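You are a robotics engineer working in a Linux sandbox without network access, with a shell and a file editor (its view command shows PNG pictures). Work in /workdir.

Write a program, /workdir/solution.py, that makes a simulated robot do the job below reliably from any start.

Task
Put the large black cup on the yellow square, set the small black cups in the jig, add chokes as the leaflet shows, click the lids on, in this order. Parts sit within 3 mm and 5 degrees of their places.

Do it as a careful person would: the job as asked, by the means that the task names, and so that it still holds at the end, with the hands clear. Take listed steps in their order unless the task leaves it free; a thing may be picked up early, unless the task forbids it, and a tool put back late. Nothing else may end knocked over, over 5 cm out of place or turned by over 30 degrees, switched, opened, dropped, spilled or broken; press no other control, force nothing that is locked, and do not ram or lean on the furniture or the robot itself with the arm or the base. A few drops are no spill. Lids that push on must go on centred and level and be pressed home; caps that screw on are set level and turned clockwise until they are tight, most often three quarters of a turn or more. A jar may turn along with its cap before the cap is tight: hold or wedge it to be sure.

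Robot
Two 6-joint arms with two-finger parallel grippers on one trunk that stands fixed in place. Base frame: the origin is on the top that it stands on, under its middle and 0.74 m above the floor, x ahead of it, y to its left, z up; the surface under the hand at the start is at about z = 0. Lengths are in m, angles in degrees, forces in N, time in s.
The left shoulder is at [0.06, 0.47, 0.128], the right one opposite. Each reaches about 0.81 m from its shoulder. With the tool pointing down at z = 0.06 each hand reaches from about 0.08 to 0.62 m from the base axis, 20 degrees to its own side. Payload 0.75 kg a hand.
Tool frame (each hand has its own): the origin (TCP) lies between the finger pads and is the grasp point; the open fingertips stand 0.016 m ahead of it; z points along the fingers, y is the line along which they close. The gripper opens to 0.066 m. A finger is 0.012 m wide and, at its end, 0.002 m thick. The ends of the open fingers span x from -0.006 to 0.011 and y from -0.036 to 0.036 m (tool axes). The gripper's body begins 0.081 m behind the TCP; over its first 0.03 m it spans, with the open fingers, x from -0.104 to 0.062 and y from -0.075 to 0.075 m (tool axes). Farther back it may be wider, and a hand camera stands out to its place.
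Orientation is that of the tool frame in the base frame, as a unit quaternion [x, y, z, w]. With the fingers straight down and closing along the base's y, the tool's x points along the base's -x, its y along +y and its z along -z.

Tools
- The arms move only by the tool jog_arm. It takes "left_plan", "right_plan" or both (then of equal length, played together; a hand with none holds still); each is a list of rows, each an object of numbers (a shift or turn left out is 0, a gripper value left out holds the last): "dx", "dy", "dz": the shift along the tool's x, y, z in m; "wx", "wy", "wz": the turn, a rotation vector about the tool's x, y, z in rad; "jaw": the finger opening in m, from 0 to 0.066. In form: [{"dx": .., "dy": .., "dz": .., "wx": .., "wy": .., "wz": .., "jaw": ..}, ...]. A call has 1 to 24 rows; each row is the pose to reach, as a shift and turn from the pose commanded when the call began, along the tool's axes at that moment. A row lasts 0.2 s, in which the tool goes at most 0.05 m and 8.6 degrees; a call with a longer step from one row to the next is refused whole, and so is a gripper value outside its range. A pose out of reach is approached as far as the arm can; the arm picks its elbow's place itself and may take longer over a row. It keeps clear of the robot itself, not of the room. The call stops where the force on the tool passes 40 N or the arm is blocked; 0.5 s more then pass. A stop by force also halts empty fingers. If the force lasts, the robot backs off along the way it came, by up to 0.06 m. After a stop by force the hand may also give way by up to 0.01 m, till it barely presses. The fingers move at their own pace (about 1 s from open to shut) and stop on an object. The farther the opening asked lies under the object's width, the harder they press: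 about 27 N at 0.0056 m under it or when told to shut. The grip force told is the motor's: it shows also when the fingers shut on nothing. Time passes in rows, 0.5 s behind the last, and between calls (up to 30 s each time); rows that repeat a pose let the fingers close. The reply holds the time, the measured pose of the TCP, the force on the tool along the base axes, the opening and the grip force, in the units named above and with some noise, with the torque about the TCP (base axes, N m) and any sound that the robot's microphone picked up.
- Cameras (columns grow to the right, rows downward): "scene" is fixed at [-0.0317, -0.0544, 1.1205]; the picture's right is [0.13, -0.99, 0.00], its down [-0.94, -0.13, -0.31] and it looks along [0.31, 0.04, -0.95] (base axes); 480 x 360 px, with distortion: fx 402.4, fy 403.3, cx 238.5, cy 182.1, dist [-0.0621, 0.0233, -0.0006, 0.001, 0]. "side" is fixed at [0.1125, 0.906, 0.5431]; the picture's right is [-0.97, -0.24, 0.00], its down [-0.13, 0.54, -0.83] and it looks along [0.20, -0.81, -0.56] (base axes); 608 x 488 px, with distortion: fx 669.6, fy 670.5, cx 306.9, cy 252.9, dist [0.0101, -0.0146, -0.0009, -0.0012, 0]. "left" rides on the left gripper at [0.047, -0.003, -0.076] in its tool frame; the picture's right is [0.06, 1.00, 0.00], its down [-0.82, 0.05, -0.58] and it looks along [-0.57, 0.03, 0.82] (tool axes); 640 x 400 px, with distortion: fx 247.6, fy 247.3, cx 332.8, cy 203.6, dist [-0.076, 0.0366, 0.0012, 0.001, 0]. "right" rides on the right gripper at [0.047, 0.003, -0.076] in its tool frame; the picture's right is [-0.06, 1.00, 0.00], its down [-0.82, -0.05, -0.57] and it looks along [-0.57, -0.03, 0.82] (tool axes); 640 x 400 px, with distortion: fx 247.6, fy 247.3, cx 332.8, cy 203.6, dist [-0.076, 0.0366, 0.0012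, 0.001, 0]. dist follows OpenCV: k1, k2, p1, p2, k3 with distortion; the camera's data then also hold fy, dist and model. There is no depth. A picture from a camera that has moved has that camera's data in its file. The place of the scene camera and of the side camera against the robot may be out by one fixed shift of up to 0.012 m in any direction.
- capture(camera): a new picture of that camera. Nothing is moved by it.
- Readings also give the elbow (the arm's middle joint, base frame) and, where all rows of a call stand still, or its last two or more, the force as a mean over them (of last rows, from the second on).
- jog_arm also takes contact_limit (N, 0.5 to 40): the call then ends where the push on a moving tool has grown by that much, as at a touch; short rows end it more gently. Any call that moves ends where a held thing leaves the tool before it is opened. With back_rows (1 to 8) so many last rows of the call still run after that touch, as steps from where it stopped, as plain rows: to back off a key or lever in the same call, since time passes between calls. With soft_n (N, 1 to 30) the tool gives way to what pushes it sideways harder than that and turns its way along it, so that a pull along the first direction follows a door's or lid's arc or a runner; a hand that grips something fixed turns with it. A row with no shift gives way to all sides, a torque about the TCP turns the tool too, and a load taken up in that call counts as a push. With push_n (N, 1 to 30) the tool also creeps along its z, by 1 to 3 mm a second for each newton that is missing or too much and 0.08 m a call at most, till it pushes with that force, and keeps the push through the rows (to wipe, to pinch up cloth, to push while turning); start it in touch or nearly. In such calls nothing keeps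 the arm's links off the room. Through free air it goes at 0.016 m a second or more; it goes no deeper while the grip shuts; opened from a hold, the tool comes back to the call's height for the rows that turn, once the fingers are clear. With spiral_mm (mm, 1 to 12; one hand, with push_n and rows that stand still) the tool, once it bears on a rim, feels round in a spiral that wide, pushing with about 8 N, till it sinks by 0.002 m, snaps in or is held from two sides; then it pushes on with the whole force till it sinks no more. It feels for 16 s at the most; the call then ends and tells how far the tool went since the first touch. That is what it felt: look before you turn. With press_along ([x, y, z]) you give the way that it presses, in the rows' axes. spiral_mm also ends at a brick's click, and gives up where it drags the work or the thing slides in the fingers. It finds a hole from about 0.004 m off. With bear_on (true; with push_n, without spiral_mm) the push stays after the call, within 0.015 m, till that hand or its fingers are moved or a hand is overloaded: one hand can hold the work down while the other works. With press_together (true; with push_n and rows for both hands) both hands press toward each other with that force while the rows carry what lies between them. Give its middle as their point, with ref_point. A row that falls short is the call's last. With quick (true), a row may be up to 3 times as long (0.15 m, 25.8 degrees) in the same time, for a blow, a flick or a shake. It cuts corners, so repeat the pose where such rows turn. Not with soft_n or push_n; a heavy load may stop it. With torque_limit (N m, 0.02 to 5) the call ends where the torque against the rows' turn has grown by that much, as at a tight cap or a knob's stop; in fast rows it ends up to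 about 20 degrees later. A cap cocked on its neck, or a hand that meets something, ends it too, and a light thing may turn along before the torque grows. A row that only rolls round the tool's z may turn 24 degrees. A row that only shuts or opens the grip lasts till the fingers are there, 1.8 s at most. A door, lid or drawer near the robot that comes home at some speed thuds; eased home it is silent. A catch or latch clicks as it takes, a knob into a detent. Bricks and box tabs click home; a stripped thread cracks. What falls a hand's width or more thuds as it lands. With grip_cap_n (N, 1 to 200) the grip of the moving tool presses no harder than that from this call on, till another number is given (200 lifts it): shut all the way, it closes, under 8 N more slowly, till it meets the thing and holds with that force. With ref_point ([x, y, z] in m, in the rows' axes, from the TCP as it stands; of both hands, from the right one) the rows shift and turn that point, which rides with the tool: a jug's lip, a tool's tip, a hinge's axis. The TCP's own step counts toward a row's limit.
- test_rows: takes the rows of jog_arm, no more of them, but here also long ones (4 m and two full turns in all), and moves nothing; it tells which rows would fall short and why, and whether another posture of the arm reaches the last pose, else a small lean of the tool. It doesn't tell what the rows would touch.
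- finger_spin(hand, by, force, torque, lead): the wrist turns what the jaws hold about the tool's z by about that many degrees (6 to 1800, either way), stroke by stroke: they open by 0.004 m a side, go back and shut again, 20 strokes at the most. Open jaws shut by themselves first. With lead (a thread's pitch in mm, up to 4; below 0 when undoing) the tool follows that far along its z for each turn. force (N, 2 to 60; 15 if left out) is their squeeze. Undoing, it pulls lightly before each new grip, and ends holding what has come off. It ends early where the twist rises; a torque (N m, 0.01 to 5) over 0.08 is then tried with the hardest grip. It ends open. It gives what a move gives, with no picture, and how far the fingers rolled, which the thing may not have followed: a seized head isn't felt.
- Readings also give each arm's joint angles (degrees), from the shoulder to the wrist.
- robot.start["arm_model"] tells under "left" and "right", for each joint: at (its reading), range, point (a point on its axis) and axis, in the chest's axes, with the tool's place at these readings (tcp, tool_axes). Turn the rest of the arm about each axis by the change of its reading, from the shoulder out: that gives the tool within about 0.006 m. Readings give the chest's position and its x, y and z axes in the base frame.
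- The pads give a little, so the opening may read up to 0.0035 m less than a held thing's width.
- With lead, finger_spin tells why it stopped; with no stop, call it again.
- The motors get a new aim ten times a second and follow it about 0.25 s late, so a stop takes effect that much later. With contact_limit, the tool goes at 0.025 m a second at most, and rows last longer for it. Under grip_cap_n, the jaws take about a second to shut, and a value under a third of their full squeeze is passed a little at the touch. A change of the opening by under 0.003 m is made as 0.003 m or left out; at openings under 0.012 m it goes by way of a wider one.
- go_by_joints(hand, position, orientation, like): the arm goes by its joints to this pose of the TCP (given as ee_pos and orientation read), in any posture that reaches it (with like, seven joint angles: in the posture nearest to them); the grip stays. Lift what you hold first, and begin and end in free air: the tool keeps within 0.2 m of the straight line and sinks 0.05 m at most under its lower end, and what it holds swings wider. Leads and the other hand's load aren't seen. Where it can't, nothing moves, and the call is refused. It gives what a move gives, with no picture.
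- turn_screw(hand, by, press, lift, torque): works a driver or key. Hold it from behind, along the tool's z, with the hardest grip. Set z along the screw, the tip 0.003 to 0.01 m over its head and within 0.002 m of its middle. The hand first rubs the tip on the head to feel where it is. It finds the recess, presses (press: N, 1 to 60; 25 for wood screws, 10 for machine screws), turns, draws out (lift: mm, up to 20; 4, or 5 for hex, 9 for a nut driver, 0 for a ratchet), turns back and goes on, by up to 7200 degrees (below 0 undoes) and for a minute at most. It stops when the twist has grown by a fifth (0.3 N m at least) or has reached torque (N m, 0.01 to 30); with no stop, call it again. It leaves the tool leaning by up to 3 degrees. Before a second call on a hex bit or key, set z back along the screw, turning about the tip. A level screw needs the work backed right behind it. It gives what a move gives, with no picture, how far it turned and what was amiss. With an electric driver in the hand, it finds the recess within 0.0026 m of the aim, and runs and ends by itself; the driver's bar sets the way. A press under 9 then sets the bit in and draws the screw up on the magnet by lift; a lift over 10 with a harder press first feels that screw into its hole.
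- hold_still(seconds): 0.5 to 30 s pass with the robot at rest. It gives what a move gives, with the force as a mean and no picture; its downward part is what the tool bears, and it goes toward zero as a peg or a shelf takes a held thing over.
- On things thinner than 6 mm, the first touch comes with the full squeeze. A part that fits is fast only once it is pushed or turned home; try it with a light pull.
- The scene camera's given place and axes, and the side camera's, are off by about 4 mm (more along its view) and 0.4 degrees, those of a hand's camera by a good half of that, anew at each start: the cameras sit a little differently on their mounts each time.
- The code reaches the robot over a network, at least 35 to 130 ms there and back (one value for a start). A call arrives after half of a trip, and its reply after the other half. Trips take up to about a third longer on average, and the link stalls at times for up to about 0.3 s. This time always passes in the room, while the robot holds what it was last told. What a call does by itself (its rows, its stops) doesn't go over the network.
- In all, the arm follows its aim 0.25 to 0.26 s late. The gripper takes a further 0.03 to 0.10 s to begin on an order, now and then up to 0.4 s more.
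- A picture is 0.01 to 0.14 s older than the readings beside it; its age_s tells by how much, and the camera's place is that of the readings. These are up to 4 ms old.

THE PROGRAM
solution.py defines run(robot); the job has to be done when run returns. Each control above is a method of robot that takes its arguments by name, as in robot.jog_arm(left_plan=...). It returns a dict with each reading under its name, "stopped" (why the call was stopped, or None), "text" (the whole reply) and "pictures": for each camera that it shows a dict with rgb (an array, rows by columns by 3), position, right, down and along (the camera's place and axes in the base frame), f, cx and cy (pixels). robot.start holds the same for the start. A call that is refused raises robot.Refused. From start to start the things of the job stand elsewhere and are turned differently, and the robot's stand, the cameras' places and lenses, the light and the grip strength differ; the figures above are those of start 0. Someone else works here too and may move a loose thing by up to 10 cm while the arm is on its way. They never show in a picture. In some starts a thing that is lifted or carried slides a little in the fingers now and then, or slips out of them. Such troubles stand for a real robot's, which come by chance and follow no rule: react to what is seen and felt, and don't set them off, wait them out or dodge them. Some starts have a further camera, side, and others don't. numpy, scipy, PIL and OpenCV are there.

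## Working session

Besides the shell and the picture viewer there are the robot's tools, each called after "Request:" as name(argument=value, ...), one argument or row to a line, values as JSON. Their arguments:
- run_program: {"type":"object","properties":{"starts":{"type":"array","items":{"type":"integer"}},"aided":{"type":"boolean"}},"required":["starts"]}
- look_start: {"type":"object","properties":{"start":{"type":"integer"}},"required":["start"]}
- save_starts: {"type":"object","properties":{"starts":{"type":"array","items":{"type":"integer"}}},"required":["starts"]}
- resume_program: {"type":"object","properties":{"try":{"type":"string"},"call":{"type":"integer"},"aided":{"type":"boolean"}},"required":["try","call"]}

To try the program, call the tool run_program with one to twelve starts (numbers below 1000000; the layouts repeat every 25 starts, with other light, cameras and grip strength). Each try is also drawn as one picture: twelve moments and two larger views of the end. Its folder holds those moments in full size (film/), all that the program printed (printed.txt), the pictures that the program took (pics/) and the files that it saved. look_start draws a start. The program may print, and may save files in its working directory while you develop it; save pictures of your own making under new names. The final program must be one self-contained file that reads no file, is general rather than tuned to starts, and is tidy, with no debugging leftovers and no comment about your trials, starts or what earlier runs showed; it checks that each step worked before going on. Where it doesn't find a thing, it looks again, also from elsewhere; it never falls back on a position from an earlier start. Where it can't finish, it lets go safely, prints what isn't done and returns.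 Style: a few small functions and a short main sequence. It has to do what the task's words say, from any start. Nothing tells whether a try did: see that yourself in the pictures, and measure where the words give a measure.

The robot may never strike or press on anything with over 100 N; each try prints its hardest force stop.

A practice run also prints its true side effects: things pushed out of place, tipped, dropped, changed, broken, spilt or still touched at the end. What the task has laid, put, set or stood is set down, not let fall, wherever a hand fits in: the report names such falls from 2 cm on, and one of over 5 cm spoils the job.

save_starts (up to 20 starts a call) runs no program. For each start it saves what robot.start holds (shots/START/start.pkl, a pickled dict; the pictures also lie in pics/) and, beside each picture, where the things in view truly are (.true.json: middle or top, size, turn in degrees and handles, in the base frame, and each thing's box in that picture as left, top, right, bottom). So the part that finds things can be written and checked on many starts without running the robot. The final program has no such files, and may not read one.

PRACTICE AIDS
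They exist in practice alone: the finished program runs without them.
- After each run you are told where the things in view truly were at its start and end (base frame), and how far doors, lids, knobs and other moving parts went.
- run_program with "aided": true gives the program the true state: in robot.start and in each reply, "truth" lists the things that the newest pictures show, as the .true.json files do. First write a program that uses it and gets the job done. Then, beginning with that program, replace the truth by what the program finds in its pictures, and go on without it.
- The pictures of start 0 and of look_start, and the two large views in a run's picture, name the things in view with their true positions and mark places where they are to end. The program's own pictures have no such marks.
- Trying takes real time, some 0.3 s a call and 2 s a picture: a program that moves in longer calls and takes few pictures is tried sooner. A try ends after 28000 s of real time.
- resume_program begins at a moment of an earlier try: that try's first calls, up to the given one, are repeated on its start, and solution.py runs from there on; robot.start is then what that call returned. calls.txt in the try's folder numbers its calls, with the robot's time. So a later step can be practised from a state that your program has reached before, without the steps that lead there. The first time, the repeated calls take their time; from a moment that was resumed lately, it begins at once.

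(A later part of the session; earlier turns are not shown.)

Request:
run_program(
  starts=[5211,5312,5413,5514,5615,5716,5817,5918,6019,6120,6221,6322],
)

```text
start 5211: the program ran to its end; ended at 723 s after 531 calls; force stops 0; side effects: none; picture: runs/034_start5211/film.png
truly, at the start (base frame, m): large black cup middle [0.489, -0.028, 0.063], turned -95.0 degrees; yellow square top [0.396, -0.33, 0.0], turned -90.0 degrees; small black cup middle [0.198, 0.194, 0.018], turned -110.0 degrees; red choke middle [0.105, 0.098, 0.011], turned 156.0 degrees; small black cup middle [0.386, 0.518, 0.018], turned 174.0 degrees; blue choke middle [0.439, 0.35, 0.011], turned 165.0 degrees; small black cup middle [0.255, 0.292, 0.018], turned -135.0 degrees; yellow choke middle [0.434, 0.121, 0.011], turned -22.0 degrees; small black cup middle [0.317, 0.198, 0.018], turned -15.0 degrees; green choke middle [0.109, 0.21, 0.011], turned 169.0 degrees; cream lid middle [0.231, -0.352, 0.012], turned 39.0 degrees; cream lid middle [0.374, -0.211, 0.012], turned 43.0 degrees; cream lid middle [0.074, -0.167, 0.012], turned -83.0 degrees; cream lid middle [0.12, -0.018, 0.012], turned 3.0 degrees; leaflet middle [0.59, 0.283, 0.133], turned -91.0 degrees
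truly, at the end (base frame, m): large black cup middle [0.397, -0.33, 0.063], turned -92.0 degrees; yellow square top [0.396, -0.33, 0.0], turned -90.0 degrees; small black cup middle [0.251, 0.045, 0.026], turned -113.0 degrees; red choke middle [0.342, 0.044, 0.023], turned -177.0 degrees; small black cup middle [0.341, 0.045, 0.026], turned 113.0 degrees; blue choke middle [0.341, -0.046, 0.023], turned 122.0 degrees; small black cup middle [0.341, -0.045, 0.026], turned -153.0 degrees; yellow choke middle [0.251, 0.046, 0.023], turned -60.0 degrees; small black cup middle [0.252, -0.045, 0.026], turned -37.0 degrees; green choke middle [0.252, -0.044, 0.023], turned -179.0 degrees; cream lid middle [0.341, -0.045, 0.05], turned 32.0 degrees; cream lid middle [0.252, -0.045, 0.05], turned 25.0 degrees; cream lid middle [0.251, 0.045, 0.05], turned -100.0 degrees; cream lid middle [0.341, 0.045, 0.05], turned 0.0 degrees; leaflet middle [0.59, 0.283, 0.133], turned -91.0 degrees; masking tape middle [0.606, -0.42, 0.013], turned -90.0 degrees
Done.

start 5312: the program ran to its end; ended at 656 s after 500 calls; force stops 0; side effects: none; picture: runs/034_start5312/film.png
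truly, at the start (base frame, m): large black cup middle [0.55, -0.167, 0.063], turned 154.0 degrees; yellow square top [0.396, -0.43, 0.0], turned -90.0 degrees; small black cup middle [0.148, -0.173, 0.018], turned 116.0 degrees; red choke middle [0.288, 0.152, 0.011], turned -179.0 degrees; small black cup middle [0.051, -0.101, 0.018], turned 42.0 degrees; blue choke middle [0.179, 0.374, 0.011], turned -151.0 degrees; small black cup middle [0.277, 0.302, 0.018], turned 96.0 degrees; yellow choke middle [0.242, 0.079, 0.011], turned 27.0 degrees; small black cup middle [0.388, 0.071, 0.018], turned -171.0 degrees; green choke middle [0.392, 0.191, 0.011], turned -152.0 degrees; cream lid middle [0.166, -0.26, 0.012], turned -55.0 degrees; cream lid middle [0.411, -0.277, 0.012], turned -149.0 degrees; cream lid middle [0.283, -0.44, 0.012], turned 18.0 degrees; cream lid middle [0.254, -0.338, 0.012], turned 36.0 degrees; leaflet middle [0.584, 0.224, 0.133], turned -85.0 degrees
truly, at the end (base frame, m): large black cup middle [0.396, -0.43, 0.063], turned 104.0 degrees; yellow square top [0.396, -0.43, 0.0], turned -90.0 degrees; small black cup middle [0.341, -0.145, 0.026], turned 92.0 degrees; red choke middle [0.34, -0.055, 0.023], turned 173.0 degrees; small black cup middle [0.251, -0.145, 0.026], turned 99.0 degrees; blue choke middle [0.34, -0.144, 0.023], turned -138.0 degrees; small black cup middle [0.251, -0.055, 0.026], turned 63.0 degrees; yellow choke middle [0.25, -0.054, 0.023], turned 24.0 degrees; small black cup middle [0.341, -0.055, 0.026], turned 177.0 degrees; green choke middle [0.252, -0.145, 0.023], turned 174.0 degrees; cream lid middle [0.251, -0.055, 0.05], turned -54.0 degrees; cream lid middle [0.341, -0.055, 0.05], turned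 -122.0 degrees; cream lid middle [0.251, -0.145, 0.05], turned -50.0 degrees; cream lid middle [0.341, -0.145, 0.05], turned 49.0 degrees; masking tape middle [0.606, -0.52, 0.013], turned -90.0 degrees; leaflet middle [0.584, 0.224, 0.133], turned -85.0 degrees
Done.

start 5413: the program ran to its end; ended at 675 s after 507 calls; force stops 0; side effects: none; picture: runs/034_start5413/film.png
truly, at the start (base frame, m): large black cup middle [0.614, -0.263, 0.063], turned 16.0 degrees; yellow square top [0.396, -0.43, 0.0], turned -90.0 degrees; small black cup middle [0.028, -0.114, 0.018], turned -172.0 degrees; red choke middle [0.135, 0.162, 0.011], turned -34.0 degrees; small black cup middle [0.278, 0.369, 0.018], turned -101.0 degrees; blue choke middle [0.407, 0.358, 0.011], turned 82.0 degrees; small black cup middle [0.192, 0.065, 0.018], turned 61.0 degrees; yellow choke middle [0.367, 0.279, 0.011], turned 124.0 degrees; small black cup middle [0.435, -0.074, 0.018], turned -11.0 degrees; green choke middle [0.419, 0.109, 0.011], turned -120.0 degrees; cream lid middle [0.128, -0.186, 0.012], turned -60.0 degrees; cream lid middle [0.439, -0.216, 0.012], turned -177.0 degrees; cream lid middle [0.233, -0.258, 0.012], turned 158.0 degrees; cream lid middle [0.328, -0.286, 0.012], turned 123.0 degrees; leaflet middle [0.602, 0.154, 0.133], turned -84.0 degrees
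truly, at the end (base frame, m): large black cup middle [0.397, -0.429, 0.063], turned 46.0 degrees; yellow square top [0.396, -0.43, 0.0], turned -90.0 degrees; small black cup middle [0.341, -0.054, 0.026], turned 179.0 degrees; red choke middle [0.342, -0.053, 0.023], turned -18.0 degrees; small black cup middle [0.251, -0.055, 0.026], turned -148.0 degrees; blue choke middle [0.342, -0.144, 0.023], turned 69.0 degrees; small black cup middle [0.251, -0.145, 0.026], turned 42.0 degrees; yellow choke middle [0.252, -0.055, 0.023], turned 85.0 degrees; small black cup middle [0.341, -0.145, 0.026], turned -8.0 degrees; green choke middle [0.251, -0.146, 0.023], turned -133.0 degrees; cream lid middle [0.341, -0.054, 0.05], turned -81.0 degrees; cream lid middle [0.251, -0.055, 0.05], turned -147.0 degrees; cream lid middle [0.341, -0.145, 0.05], turned 156.0 degrees; cream lid middle [0.251, -0.145, 0.05], turned 133.0 degrees; masking tape middle [0.606, -0.52, 0.013], turned -90.0 degrees
Done.

start 5514: the program ran to its end; ended at 669 s after 502 calls; force stops 0; side effects: none; picture: runs/034_start5514/film.png
truly, at the start (base frame, m): large black cup middle [0.513, -0.061, 0.063], turned -126.0 degrees; yellow square top [0.396, -0.33, 0.0], turned -90.0 degrees; small black cup middle [0.102, -0.037, 0.018], turned 41.0 degrees; red choke middle [0.23, 0.198, 0.011], turned 39.0 degrees; small black cup middle [0.459, 0.079, 0.018], turned 8.0 degrees; blue choke middle [0.405, 0.173, 0.011], turned -120.0 degrees; small black cup middle [0.191, 0.28, 0.018], turned -55.0 degrees; yellow choke middle [0.355, 0.533, 0.011], turned 113.0 degrees; small black cup middle [0.405, 0.276, 0.018], turned 78.0 degrees; green choke middle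 [0.274, 0.345, 0.011], turned 45.0 degrees; cream lid middle [0.13, -0.285, 0.012], turned -41.0 degrees; cream lid middle [0.304, -0.205, 0.012], turned 30.0 degrees; cream lid middle [0.215, -0.164, 0.012], turned 8.0 degrees; cream lid middle [0.262, -0.431, 0.012], turned 22.0 degrees; leaflet middle [0.627, 0.258, 0.133], turned -90.0 degrees
truly, at the end (base frame, m): large black cup middle [0.395, -0.331, 0.063], turned -152.0 degrees; yellow square top [0.396, -0.33, 0.0], turned -90.0 degrees; small black cup middle [0.341, -0.044, 0.026], turned 74.0 degrees; red choke middle [0.341, 0.046, 0.023], turned 41.0 degrees; small black cup middle [0.251, 0.045, 0.026], turned -14.0 degrees; blue choke middle [0.341, -0.043, 0.023], turned -139.0 degrees; small black cup middle [0.341, 0.045, 0.026], turned -58.0 degrees; yellow choke middle [0.251, 0.044, 0.023], turned 35.0 degrees; small black cup middle [0.251, -0.045, 0.026], turned 36.0 degrees; green choke middle [0.251, -0.044, 0.023], turned 4.0 degrees; cream lid middle [0.341, -0.044, 0.05], turned -53.0 degrees; cream lid middle [0.251, -0.045, 0.05], turned 33.0 degrees; cream lid middle [0.341, 0.045, 0.05], turned 7.0 degrees; cream lid middle [0.251, 0.045, 0.05], turned 96.0 degrees; masking tape middle [0.606, -0.42, 0.013], turned -90.0 degrees; leaflet middle [0.627, 0.258, 0.133], turned -90.0 degrees
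Done.

start 5615: the program ran to its end; ended at 735 s after 572 calls; force stops 0; side effects: none; picture: runs/034_start5615/film.png
truly, at the start (base frame, m): large black cup middle [0.588, -0.053, 0.063], turned 52.0 degrees; yellow square top [0.396, -0.33, 0.0], turned -90.0 degrees; small black cup middle [0.317, 0.316, 0.018], turned 72.0 degrees; red choke middle [0.047, 0.246, 0.011], turned 28.0 degrees; small black cup middle [0.162, -0.162, 0.018], turned 82.0 degrees; blue choke middle [0.078, 0.066, 0.011], turned 118.0 degrees; small black cup middle [0.317, 0.229, 0.018], turned -120.0 degrees; yellow choke middle [0.294, 0.455, 0.011], turned 108.0 degrees; small black cup middle [0.446, 0.223, 0.018], turned 141.0 degrees; green choke middle [0.366, 0.405, 0.011], turned -159.0 degrees; cream lid middle [0.179, 0.115, 0.012], turned 168.0 degrees; cream lid middle [0.404, 0.119, 0.012], turned -88.0 degrees; cream lid middle [0.273, -0.255, 0.012], turned 72.0 degrees; cream lid middle [0.295, -0.171, 0.012], turned -67.0 degrees; leaflet middle [0.61, 0.296, 0.133], turned -88.0 degrees
truly, at the end (base frame, m): large black cup middle [0.396, -0.33, 0.063], turned 46.0 degrees; yellow square top [0.396, -0.33, 0.0], turned -90.0 degrees; small black cup middle [0.341, -0.045, 0.026], turned 43.0 degrees; red choke middle [0.342, 0.045, 0.023], turned 64.0 degrees; small black cup middle [0.251, -0.045, 0.026], turned 76.0 degrees; blue choke middle [0.34, -0.046, 0.023], turned -123.0 degrees; small black cup middle [0.342, 0.045, 0.026], turned -133.0 degrees; yellow choke middle [0.251, 0.045, 0.023], turned 45.0 degrees; small black cup middle [0.252, 0.045, 0.026], turned 108.0 degrees; green choke middle [0.251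, -0.044, 0.023], turned 143.0 degrees; cream lid middle [0.252, 0.045, 0.05], turned 174.0 degrees; cream lid middle [0.342, 0.045, 0.05], turned -98.0 degrees; cream lid middle [0.251, -0.045, 0.05], turned 34.0 degrees; cream lid middle [0.341, -0.045, 0.05], turned -63.0 degrees; leaflet middle [0.61, 0.296, 0.133], turned -88.0 degrees; masking tape middle [0.606, -0.42, 0.013], turned -90.0 degrees
Done.

start 5716: the program ran to its end; ended at 659 s after 521 calls; force stops 0; side effects: none; picture: runs/034_start5716/film.png
truly, at the start (base frame, m): large black cup middle [0.556, -0.179, 0.063], turned -33.0 degrees; yellow square top [0.396, -0.33, 0.0], turned -90.0 degrees; small black cup middle [0.41, 0.273, 0.018], turned -152.0 degrees; red choke middle [0.236, 0.519, 0.011], turned 2.0 degrees; small black cup middle [0.185, 0.187, 0.018], turned -160.0 degrees; blue choke middle [0.202, 0.264, 0.011], turned 8.0 degrees; small black cup middle [0.012, 0.278, 0.018], turned 125.0 degrees; yellow choke middle [0.411, 0.404, 0.011], turned 114.0 degrees; small black cup middle [0.43, 0.167, 0.018], turned -102.0 degrees; green choke middle [0.27, 0.156, 0.011], turned 3.0 degrees; cream lid middle [0.278, -0.243, 0.012], turned -85.0 degrees; cream lid middle [0.268, -0.148, 0.012], turned 83.0 degrees; cream lid middle [0.169, -0.198, 0.012], turned -164.0 degrees; cream lid middle [0.131, -0.044, 0.012], turned -42.0 degrees; leaflet middle [0.622, 0.213, 0.133], turned -93.0 degrees
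truly, at the end (base frame, m): large black cup middle [0.396, -0.33, 0.063], turned -63.0 degrees; yellow square top [0.396, -0.33, 0.0], turned -90.0 degrees; small black cup middle [0.251, -0.045, 0.026], turned 169.0 degrees; red choke middle [0.342, 0.046, 0.023], turned -102.0 degrees; small black cup middle [0.251, 0.045, 0.026], turned -159.0 degrees; blue choke middle [0.341, -0.044, 0.023], turned 2.0 degrees; small black cup middle [0.341, 0.045, 0.026], turned 172.0 degrees; yellow choke middle [0.25, 0.046, 0.023], turned 59.0 degrees; small black cup middle [0.341, -0.044, 0.026], turned -125.0 degrees; green choke middle [0.251, -0.044, 0.023], turned -11.0 degrees; cream lid middle [0.251, -0.045, 0.05], turned -111.0 degrees; cream lid middle [0.341, -0.044, 0.05], turned 82.0 degrees; cream lid middle [0.251, 0.045, 0.05], turned -162.0 degrees; cream lid middle [0.341, 0.045, 0.05], turned -16.0 degrees; masking tape middle [0.606, -0.42, 0.013], turned -90.0 degrees; leaflet middle [0.622, 0.213, 0.133], turned -93.0 degrees
Done.

start 5817: the program ran to its end; ended at 594 s after 453 calls; force stops 0; side effects: none; picture: runs/034_start5817/film.png
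truly, at the start (base frame, m): large black cup middle [0.537, -0.093, 0.063], turned 24.0 degrees; yellow square top [0.396, -0.33, 0.0], turned -90.0 degrees; small black cup middle [0.123, 0.124, 0.018], turned 163.0 degrees; red choke middle [0.178, 0.224, 0.011], turned -71.0 degrees; small black cup middle [0.086, -0.102, 0.018], turned 23.0 degrees; blue choke middle [0.331, 0.185, 0.011], turned 170.0 degrees; small black cup middle [0.342, 0.279, 0.018], turned -36.0 degrees; yellow choke middle [0.261, 0.508, 0.011], turned 88.0 degrees; small black cup middle [0.433, 0.253, 0.018], turned -9.0 degrees; green choke middle [0.235, 0.4, 0.011], turned -179.0 degrees; cream lid middle [0.422, 0.073, 0.012], turned -41.0 degrees; cream lid middle [0.3, -0.181, 0.012], turned -1.0 degrees; cream lid middle [0.179, -0.339, 0.012], turned 62.0 degrees; cream lid middle [0.071, -0.287, 0.012], turned -95.0 degrees; leaflet middle [0.617, 0.295, 0.133], turned -90.0 degrees
truly, at the end (base frame, m): large black cup middle [0.397, -0.33, 0.063], turned 53.0 degrees; yellow square top [0.396, -0.33, 0.0], turned -90.0 degrees; small black cup middle [0.341, 0.045, 0.026], turned -173.0 degrees; red choke middle [0.341, 0.045, 0.023], turned -62.0 degrees; small black cup middle [0.341, -0.046, 0.026], turned -5.0 degrees; blue choke middle [0.342, -0.046, 0.023], turned 158.0 degrees; small black cup middle [0.251, -0.045, 0.026], turned -70.0 degrees; yellow choke middle [0.252, 0.044, 0.023], turned 12.0 degrees; small black cup middle [0.251, 0.044, 0.026], turned -44.0 degrees; green choke middle [0.252, -0.045, 0.023], turned 164.0 degrees; cream lid middle [0.341, 0.045, 0.05], turned -49.0 degrees; cream lid middle [0.251, 0.044, 0.05], turned 18.0 degrees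; cream lid middle [0.251, -0.045, 0.05], turned 99.0 degrees; cream lid middle [0.341, -0.046, 0.05], turned -157.0 degrees; leaflet middle [0.617, 0.295, 0.133], turned -90.0 degrees; masking tape middle [0.606, -0.42, 0.013], turned -90.0 degrees
Done.

start 5918: the program ran to its end; ended at 721 s after 520 calls; force stops 0; side effects: none; picture: runs/034_start5918/film.png
truly, at the start (base frame, m): large black cup middle [0.584, -0.082, 0.063], turned -44.0 degrees; yellow square top [0.396, -0.23, 0.0], turned -90.0 degrees; small black cup middle [0.173, 0.383, 0.018], turned -157.0 degrees; red choke middle [0.201, 0.635, 0.011], turned -172.0 degrees; small black cup middle [0.01, 0.145, 0.018], turned -133.0 degrees; blue choke middle [0.296, 0.378, 0.011], turned 171.0 degrees; small black cup middle [0.355, 0.287, 0.018], turned 85.0 degrees; yellow choke middle [0.282, 0.501, 0.011], turned -11.0 degrees; small black cup middle [0.268, -0.056, 0.018], turned -147.0 degrees; green choke middle [0.276, 0.262, 0.011], turned 103.0 degrees; cream lid middle [0.248, -0.144, 0.012], turned -159.0 degrees; cream lid middle [0.106, -0.107, 0.012], turned 162.0 degrees; cream lid middle [0.16, -0.285, 0.012], turned -156.0 degrees; cream lid middle [0.408, -0.049, 0.012], turned -67.0 degrees; masking tape middle [0.606, -0.32, 0.013], turned -90.0 degrees; leaflet middle [0.607, 0.367, 0.133], turned -95.0 degrees
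truly, at the end (base frame, m): large black cup middle [0.395, -0.232, 0.063], turned -67.0 degrees; yellow square top [0.396, -0.23, 0.0], turned -90.0 degrees; small black cup middle [0.251, 0.145, 0.026], turned -163.0 degrees; red choke middle [0.341, 0.145, 0.023], turned 91.0 degrees; small black cup middle [0.341, 0.145, 0.026], turned -53.0 degrees; blue choke middle [0.342, 0.054, 0.023], turned 140.0 degrees; small black cup middle [0.341, 0.054, 0.026], turned 62.0 degrees; yellow choke middle [0.251, 0.144, 0.023], turned -74.0 degrees; small black cup middle [0.251, 0.055, 0.026], turned -140.0 degrees; green choke middle [0.252, 0.054, 0.023], turned 81.0 degrees; cream lid middle [0.341, 0.054, 0.05], turned -157.0 degrees; cream lid middle [0.341, 0.145, 0.05], turned -161.0 degrees; cream lid middle [0.251, 0.055, 0.05], turned -146.0 degrees; cream lid middle [0.251, 0.145, 0.05], turned -70.0 degrees; leaflet middle [0.607, 0.367, 0.133], turned -95.0 degrees; masking tape middle [0.606, -0.32, 0.013], turned -90.0 degrees
Done.

start 6019: the program ran to its end; ended at 679 s after 511 calls; force stops 0; side effects: none; picture: runs/034_start6019/film.png
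truly, at the start (base frame, m): large black cup middle [0.494, -0.034, 0.063], turned 103.0 degrees; yellow square top [0.396, -0.28, 0.0], turned -90.0 degrees; small black cup middle [0.209, 0.475, 0.018], turned -178.0 degrees; red choke middle [0.329, 0.315, 0.011], turned -9.0 degrees; small black cup middle [0.044, 0.266, 0.018], turned -70.0 degrees; blue choke middle [0.189, 0.362, 0.011], turned -116.0 degrees; small black cup middle [0.331, 0.23, 0.018], turned -135.0 degrees; yellow choke middle [0.35, 0.524, 0.011], turned 56.0 degrees; small black cup middle [0.418, 0.34, 0.018], turned -59.0 degrees; green choke middle [0.423, 0.178, 0.011], turned 21.0 degrees; cream lid middle [0.193, -0.094, 0.012], turned -113.0 degrees; cream lid middle [0.312, -0.13, 0.012], turned -159.0 degrees; cream lid middle [0.14, -0.32, 0.012], turned -24.0 degrees; cream lid middle [0.27, -0.231, 0.012], turned 19.0 degrees; leaflet middle [0.579, 0.375, 0.133], turned -92.0 degrees
truly, at the end (base frame, m): large black cup middle [0.395, -0.28, 0.063], turned 58.0 degrees; yellow square top [0.396, -0.28, 0.0], turned -90.0 degrees; small black cup middle [0.251, 0.095, 0.026], turned 134.0 degrees; red choke middle [0.341, 0.096, 0.023], turned -34.0 degrees; small black cup middle [0.251, 0.006, 0.026], turned -47.0 degrees; blue choke middle [0.34, 0.006, 0.023], turned -15.0 degrees; small black cup middle [0.341, 0.096, 0.026], turned -146.0 degrees; yellow choke middle [0.252, 0.094, 0.023], turned -17.0 degrees; small black cup middle [0.341, 0.005, 0.026], turned -97.0 degrees; green choke middle [0.251, 0.005, 0.023], turned -21.0 degrees; cream lid middle [0.341, 0.096, 0.05], turned -89.0 degrees; cream lid middle [0.251, 0.095, 0.05], turned -142.0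 degrees; cream lid middle [0.251, 0.006, 0.05], turned -63.0 degrees; cream lid middle [0.341, 0.005, 0.05], turned 46.0 degrees; leaflet middle [0.579, 0.375, 0.133], turned -92.0 degrees; masking tape middle [0.606, -0.37, 0.013], turned -90.0 degrees
Done.

start 6120: the program ran to its end; ended at 726 s after 517 calls; force stops 0; side effects: none; picture: runs/034_start6120/film.png
truly, at the start (base frame, m): large black cup middle [0.512, -0.276, 0.063], turned 78.0 degrees; yellow square top [0.396, -0.43, 0.0], turned -90.0 degrees; small black cup middle [0.434, 0.102, 0.018], turned -86.0 degrees; red choke middle [0.222, 0.211, 0.011], turned -81.0 degrees; small black cup middle [0.422, 0.304, 0.018], turned -40.0 degrees; blue choke middle [0.44, 0.025, 0.011], turned -143.0 degrees; small black cup middle [0.313, 0.137, 0.018], turned 100.0 degrees; yellow choke middle [0.289, 0.404, 0.011], turned -13.0 degrees; small black cup middle [0.154, -0.069, 0.018], turned 35.0 degrees; green choke middle [0.158, 0.021, 0.011], turned 167.0 degrees; cream lid middle [0.093, -0.254, 0.012], turned 48.0 degrees; cream lid middle [0.485, -0.131, 0.012], turned -102.0 degrees; cream lid middle [0.075, -0.157, 0.012], turned -87.0 degrees; cream lid middle [0.194, -0.557, 0.012], turned 154.0 degrees; leaflet middle [0.601, 0.167, 0.133], turned -86.0 degrees; masking tape middle [0.606, -0.52, 0.013], turned -90.0 degrees
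truly, at the end (base frame, m): large black cup middle [0.397, -0.43, 0.063], turned 60.0 degrees; yellow square top [0.396, -0.43, 0.0], turned -90.0 degrees; small black cup middle [0.251, -0.055, 0.026], turned -111.0 degrees; red choke middle [0.342, -0.056, 0.023], turned -84.0 degrees; small black cup middle [0.342, -0.055, 0.026], turned -75.0 degrees; blue choke middle [0.342, -0.145, 0.023], turned -147.0 degrees; small black cup middle [0.341, -0.145, 0.026], turned 64.0 degrees; yellow choke middle [0.251, -0.055, 0.023], turned -67.0 degrees; small black cup middle [0.251, -0.145, 0.026], turned 18.0 degrees; green choke middle [0.252, -0.144, 0.023], turned 146.0 degrees; cream lid middle [0.251, -0.055, 0.05], turned 31.0 degrees; cream lid middle [0.341, -0.145, 0.05], turned -92.0 degrees; cream lid middle [0.342, -0.055, 0.05], turned -118.0 degrees; cream lid middle [0.251, -0.145, 0.05], turned -85.0 degrees; masking tape middle [0.606, -0.52, 0.013], turned -90.0 degrees
Done.

start 6221: the program ran to its end; ended at 666 s after 502 calls; force stops 0; side effects: none; picture: runs/034_start6221/film.png
truly, at the start (base frame, m): large black cup middle [0.452, -0.114, 0.063], turned 55.0 degrees; yellow square top [0.396, -0.23, 0.0], turned -90.0 degrees; small black cup middle [0.261, 0.489, 0.018], turned -93.0 degrees; red choke middle [0.246, 0.29, 0.011], turned -158.0 degrees; small black cup middle [0.043, 0.105, 0.018], turned 78.0 degrees; blue choke middle [0.436, 0.343, 0.011], turned 6.0 degrees; small black cup middle [0.334, 0.289, 0.018], turned -120.0 degrees; yellow choke middle [0.454, 0.227, 0.011], turned -44.0 degrees; small black cup middle [0.074, 0.265, 0.018], turned 32.0 degrees; green choke middle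 [0.369, 0.533, 0.011], turned 64.0 degrees; cream lid middle [0.149, 0.121, 0.012], turned 3.0 degrees; cream lid middle [0.195, -0.142, 0.012], turned 71.0 degrees; cream lid middle [0.318, -0.379, 0.012], turned 94.0 degrees; cream lid middle [0.121, -0.019, 0.012], turned 56.0 degrees; leaflet middle [0.628, 0.392, 0.133], turned -90.0 degrees; masking tape middle [0.606, -0.32, 0.013], turned -90.0 degrees
truly, at the end (base frame, m): large black cup middle [0.396, -0.229, 0.063], turned 80.0 degrees; yellow square top [0.396, -0.23, 0.0], turned -90.0 degrees; small black cup middle [0.34, 0.055, 0.026], turned -153.0 degrees; small black cup middle [0.251, 0.054, 0.026], turned 90.0 degrees; blue choke middle [0.34, 0.056, 0.023], turned -32.0 degrees; small black cup middle [0.251, 0.146, 0.026], turned -147.0 degrees; yellow choke middle [0.251, 0.145, 0.023], turned -75.0 degrees; small black cup middle [0.341, 0.145, 0.026], turned 68.0 degrees; green choke middle [0.252, 0.054, 0.023], turned -13.0 degrees; cream lid middle [0.341, 0.145, 0.05], turned 29.0 degrees; cream lid middle [0.251, 0.054, 0.05], turned 75.0 degrees; cream lid middle [0.34, 0.055, 0.05], turned 137.0 degrees; cream lid middle [0.251, 0.146, 0.05], turned 49.0 degrees; leaflet middle [0.628, 0.392, 0.133], turned -90.0 degrees; masking tape middle [0.606, -0.32, 0.013], turned -90.0 degrees
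Trouble: the small cup is not where it was
Trouble: the small cup is not where it was
Done.

start 6322: the program ran to its end; ended at 751 s after 562 calls; force stops 0; side effects: none; picture: runs/034_start6322/film.png
truly, at the start (base frame, m): large black cup middle [0.606, -0.204, 0.063], turned -87.0 degrees; yellow square top [0.396, -0.43, 0.0], turned -90.0 degrees; small black cup middle [0.243, 0.089, 0.018], turned -93.0 degrees; red choke middle [0.416, 0.158, 0.011], turned 106.0 degrees; small black cup middle [0.113, 0.022, 0.018], turned -83.0 degrees; blue choke middle [0.144, 0.177, 0.011], turned -25.0 degrees; small black cup middle [0.437, 0.081, 0.018], turned 14.0 degrees; yellow choke middle [0.324, 0.222, 0.011], turned 86.0 degrees; small black cup middle [0.312, 0.37, 0.018], turned 151.0 degrees; green choke middle [0.201, 0.316, 0.011], turned 110.0 degrees; cream lid middle [0.126, -0.126, 0.012], turned 81.0 degrees; cream lid middle [0.482, -0.277, 0.012], turned 1.0 degrees; cream lid middle [0.163, -0.24, 0.012], turned 16.0 degrees; cream lid middle [0.263, -0.295, 0.012], turned -143.0 degrees; leaflet middle [0.595, 0.207, 0.133], turned -88.0 degrees; masking tape middle [0.606, -0.52, 0.013], turned -90.0 degrees
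truly, at the end (base frame, m): large black cup middle [0.395, -0.43, 0.063], turned -60.0 degrees; yellow square top [0.396, -0.43, 0.0], turned -90.0 degrees; small black cup middle [0.251, -0.145, 0.026], turned -106.0 degrees; red choke middle [0.341, -0.054, 0.023], turned 80.0 degrees; small black cup middle [0.341, -0.144, 0.026], turned -90.0 degrees; blue choke middle [0.341, -0.144, 0.023], turned -73.0 degrees; small black cup middle [0.251, -0.055, 0.026], turned -10.0 degrees; yellow choke middle [0.25, -0.054, 0.023], turned 61.0 degrees; small black cup middle [0.341, -0.054, 0.026], turned 108.0 degrees; green choke middle [0.252, -0.144, 0.023], turned 135.0 degrees; cream lid middle [0.341, -0.054, 0.05], turned 57.0 degrees; cream lid middle [0.251, -0.145, 0.05], turned 36.0 degrees; cream lid middle [0.251, -0.055, 0.05], turned 14.0 degrees; cream lid middle [0.341, -0.144, 0.05], turned -137.0 degrees; masking tape middle [0.606, -0.52, 0.013], turned -90.0 degrees; leaflet middle [0.595, 0.207, 0.133], turned -88.0 degrees
Done.
```

```bash
cd /workdir && python - <<'E'
import cv2,numpy as np,glob,json
d='runs/034_start6221/pics'
fs=sorted(f for f in glob.glob(d+'/*_left.png')+glob.glob(d+'/*_right.png') if 330<int(f.split('/')[-1][:3])<420)
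ims=[]
for f in fs[:30]:
    i=cv2.resize(cv2.imread(f),(256,160),interpolation=cv2.INTER_AREA); cv2.putText(i,f.split('/')[-1][:-4],(3,14),0,0.5,(0,255,255),1); ims.append(i)
while len(ims)%5: ims.append(np.zeros_like(ims[0]))
cv2.imwrite('v/chk.png',np.vstack([np.hstack(ims[i:i+5]) for i in range(0,len(ims),5)]))
E
grep -n "go_by_joints" runs/032_start4404/calls.txt
```

```text
1:1 0.8 s go_by_joints
2:2 1.6 s go_by_joints
62:62 130.6 s go_by_joints
64:64 133.1 s go_by_joints
325:325 480.0 s go_by_joints
329:329 486.8 s go_by_joints
```

View /workdir/v/chk.png

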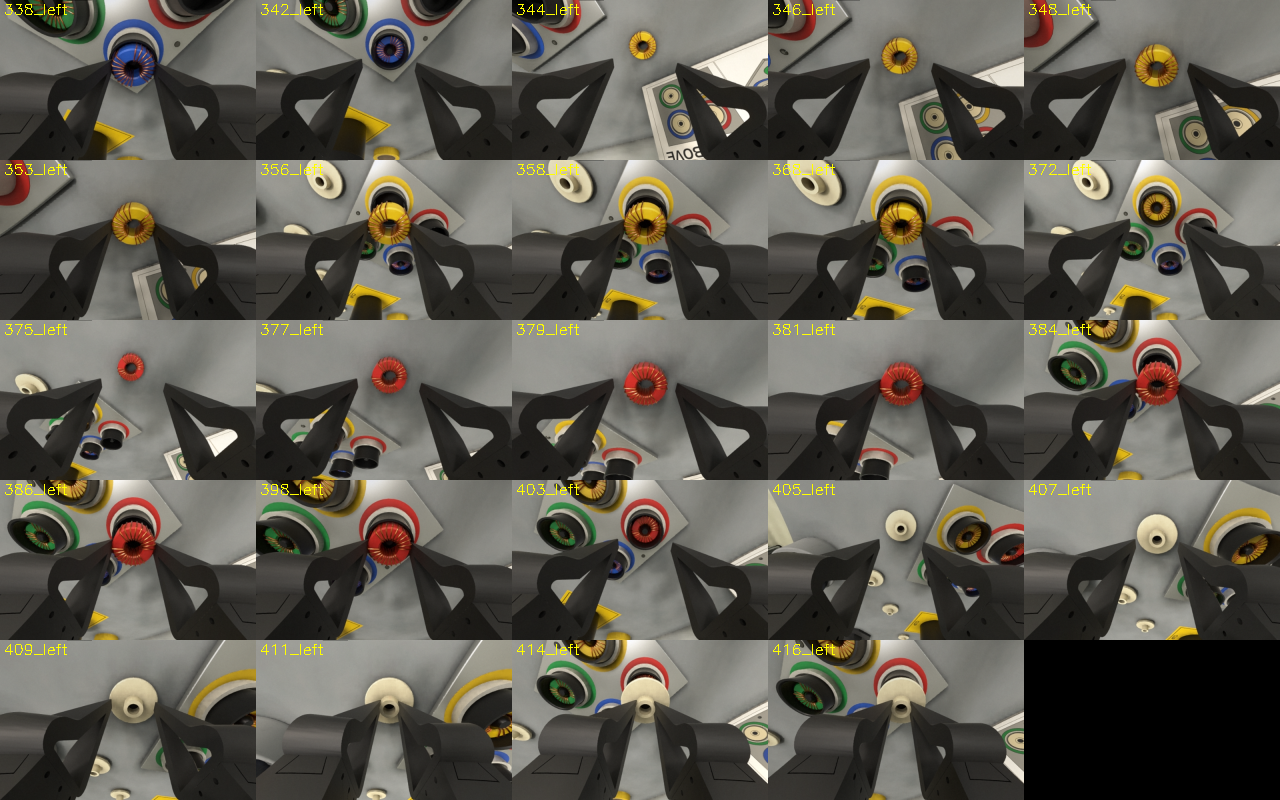

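Request:
run_program(
  starts=[6423],
)

```text
start 6423: the program ran to its end; ended at 767 s after 561 calls; force stops 0; side effects: none; picture: runs/035_start6423/film.png
truly, at the start (base frame, m): large black cup middle [0.548, -0.293, 0.063], turned -104.0 degrees; yellow square top [0.396, -0.43, 0.0], turned -90.0 degrees; small black cup middle [0.534, -0.091, 0.018], turned 126.0 degrees; red choke middle [0.188, 0.167, 0.011], turned 86.0 degrees; small black cup middle [0.19, -0.289, 0.018], turned -94.0 degrees; blue choke middle [0.21, 0.397, 0.011], turned 19.0 degrees; small black cup middle [0.402, 0.256, 0.018], turned 67.0 degrees; yellow choke middle [0.301, 0.172, 0.011], turned 77.0 degrees; small black cup middle [0.22, 0.086, 0.018], turned -30.0 degrees; green choke middle [0.254, 0.31, 0.011], turned 24.0 degrees; cream lid middle [0.303, -0.247, 0.012], turned 39.0 degrees; cream lid middle [0.412, -0.292, 0.012], turned -1.0 degrees; cream lid middle [0.18, -0.395, 0.012], turned 13.0 degrees; cream lid middle [0.09, -0.07, 0.012], turned 155.0 degrees; masking tape middle [0.606, -0.52, 0.013], turned -90.0 degrees; leaflet middle [0.598, 0.218, 0.133], turned -88.0 degrees
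truly, at the end (base frame, m): large black cup middle [0.397, -0.43, 0.063], turned -78.0 degrees; yellow square top [0.396, -0.43, 0.0], turned -90.0 degrees; small black cup middle [0.342, -0.055, 0.026], turned 143.0 degrees; red choke middle [0.342, -0.056, 0.023], turned 90.0 degrees; small black cup middle [0.251, -0.144, 0.026], turned -87.0 degrees; blue choke middle [0.342, -0.145, 0.023], turned -39.0 degrees; small black cup middle [0.251, -0.055, 0.026], turned 30.0 degrees; yellow choke middle [0.251, -0.055, 0.023], turned 60.0 degrees; small black cup middle [0.341, -0.145, 0.026], turned -55.0 degrees; green choke middle [0.251, -0.145, 0.023], turned 21.0 degrees; cream lid middle [0.342, -0.055, 0.05], turned 52.0 degrees; cream lid middle [0.251, -0.055, 0.05], turned 22.0 degrees; cream lid middle [0.251, -0.144, 0.05], turned 55.0 degrees; cream lid middle [0.341, -0.145, 0.05], turned 104.0 degrees; masking tape middle [0.606, -0.52, 0.013], turned -90.0 degrees; leaflet middle [0.598, 0.218, 0.133], turned -88.0 degrees
Trouble: the large cup is not where it was
Trouble: the green choke is not where it was
Done.
```

```bash
cd /workdir && python - <<'E'
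import cv2,numpy as np,glob
d='runs/032_start4404/pics'
n=lambda f:int(f.split('/')[-1][:3])
fs=sorted(f for f in glob.glob(d+'/*.png') if 52<n(f)<80 or 316<n(f)<345)
ims=[]
for f in fs[:20]:
    i=cv2.resize(cv2.imread(f),(320,200),interpolation=cv2.INTER_AREA); cv2.putText(i,f.split('/')[-1][:-4],(3,14),0,0.5,(0,255,255),1); ims.append(i)
while len(ims)%4: ims.append(np.zeros_like(ims[0]))
cv2.imwrite('v/chk.png',np.vstack([np.hstack(ims[i:i+4]) for i in range(0,len(ims),4)]))
E
md5sum solution.py v/final3.py runs/035_start6423/solution.py; grep -nE "open\(|truth|pickle|note\(|record\(|#D" solution.py; for d in runs/032_* runs/034_* runs/035_*; do echo "$(basename $d): $(grep -c 'not where' $d/printed.txt) relook, $(grep -c 'left the tool' $d/printed.txt) slip, $(tail -1 $d/printed.txt)"; done | grep -v "0 relook, 0 slip, Done"
```

```text
d7883bf0f16047c92f530f751846e5e9  solution.py
d7883bf0f16047c92f530f751846e5e9  v/final3.py
d7883bf0f16047c92f530f751846e5e9  runs/035_start6423/solution.py
032_start4101: 1 relook, 0 slip, Done.
032_start4202: 1 relook, 0 slip, Done.
032_start4303: 1 relook, 0 slip, Done.
032_start4404: 0 relook, 2 slip, Done.
032_start4606: 1 relook, 0 slip, Done.
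034_start6221: 2 relook, 0 slip, Done.
035_start6423: 2 relook, 0 slip, Done.
```

View /workdir/v/chk.png

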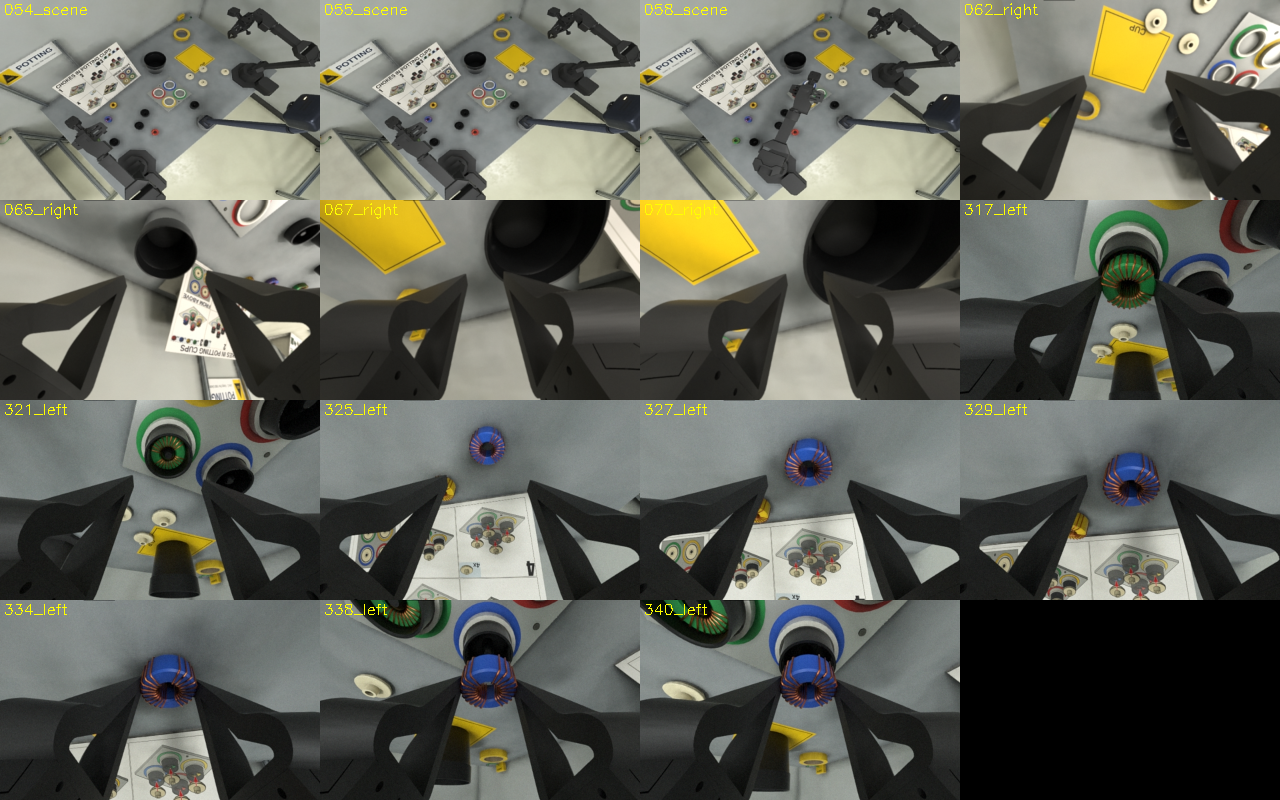

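```bash
cd /workdir && python - <<'E'
import cv2,numpy as np,glob
d='runs/032_start4404/pics'
n=lambda f:int(f.split('/')[-1][:3])
fs=sorted(f for f in glob.glob(d+'/*.png') if 70<n(f)<95 or 345<n(f)<400)
ims=[]
for f in fs[:25]:
    i=cv2.resize(cv2.imread(f),(256,160),interpolation=cv2.INTER_AREA); cv2.putText(i,f.split('/')[-1][:-4],(3,14),0,0.5,(0,255,255),1); ims.append(i)
while len(ims)%5: ims.append(np.zeros_like(ims[0]))
cv2.imwrite('v/chk.png',np.vstack([np.hstack(ims[i:i+5]) for i in range(0,len(ims),5)]))
E
```

```text
(no output)
```

View /workdir/v/chk.png

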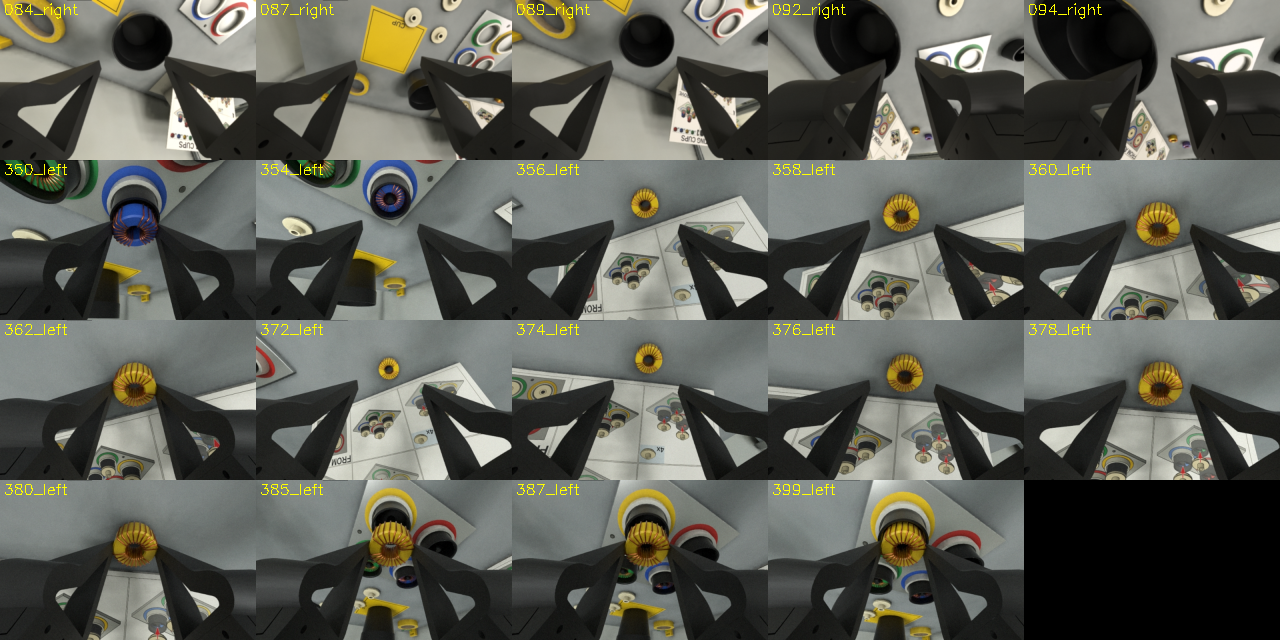

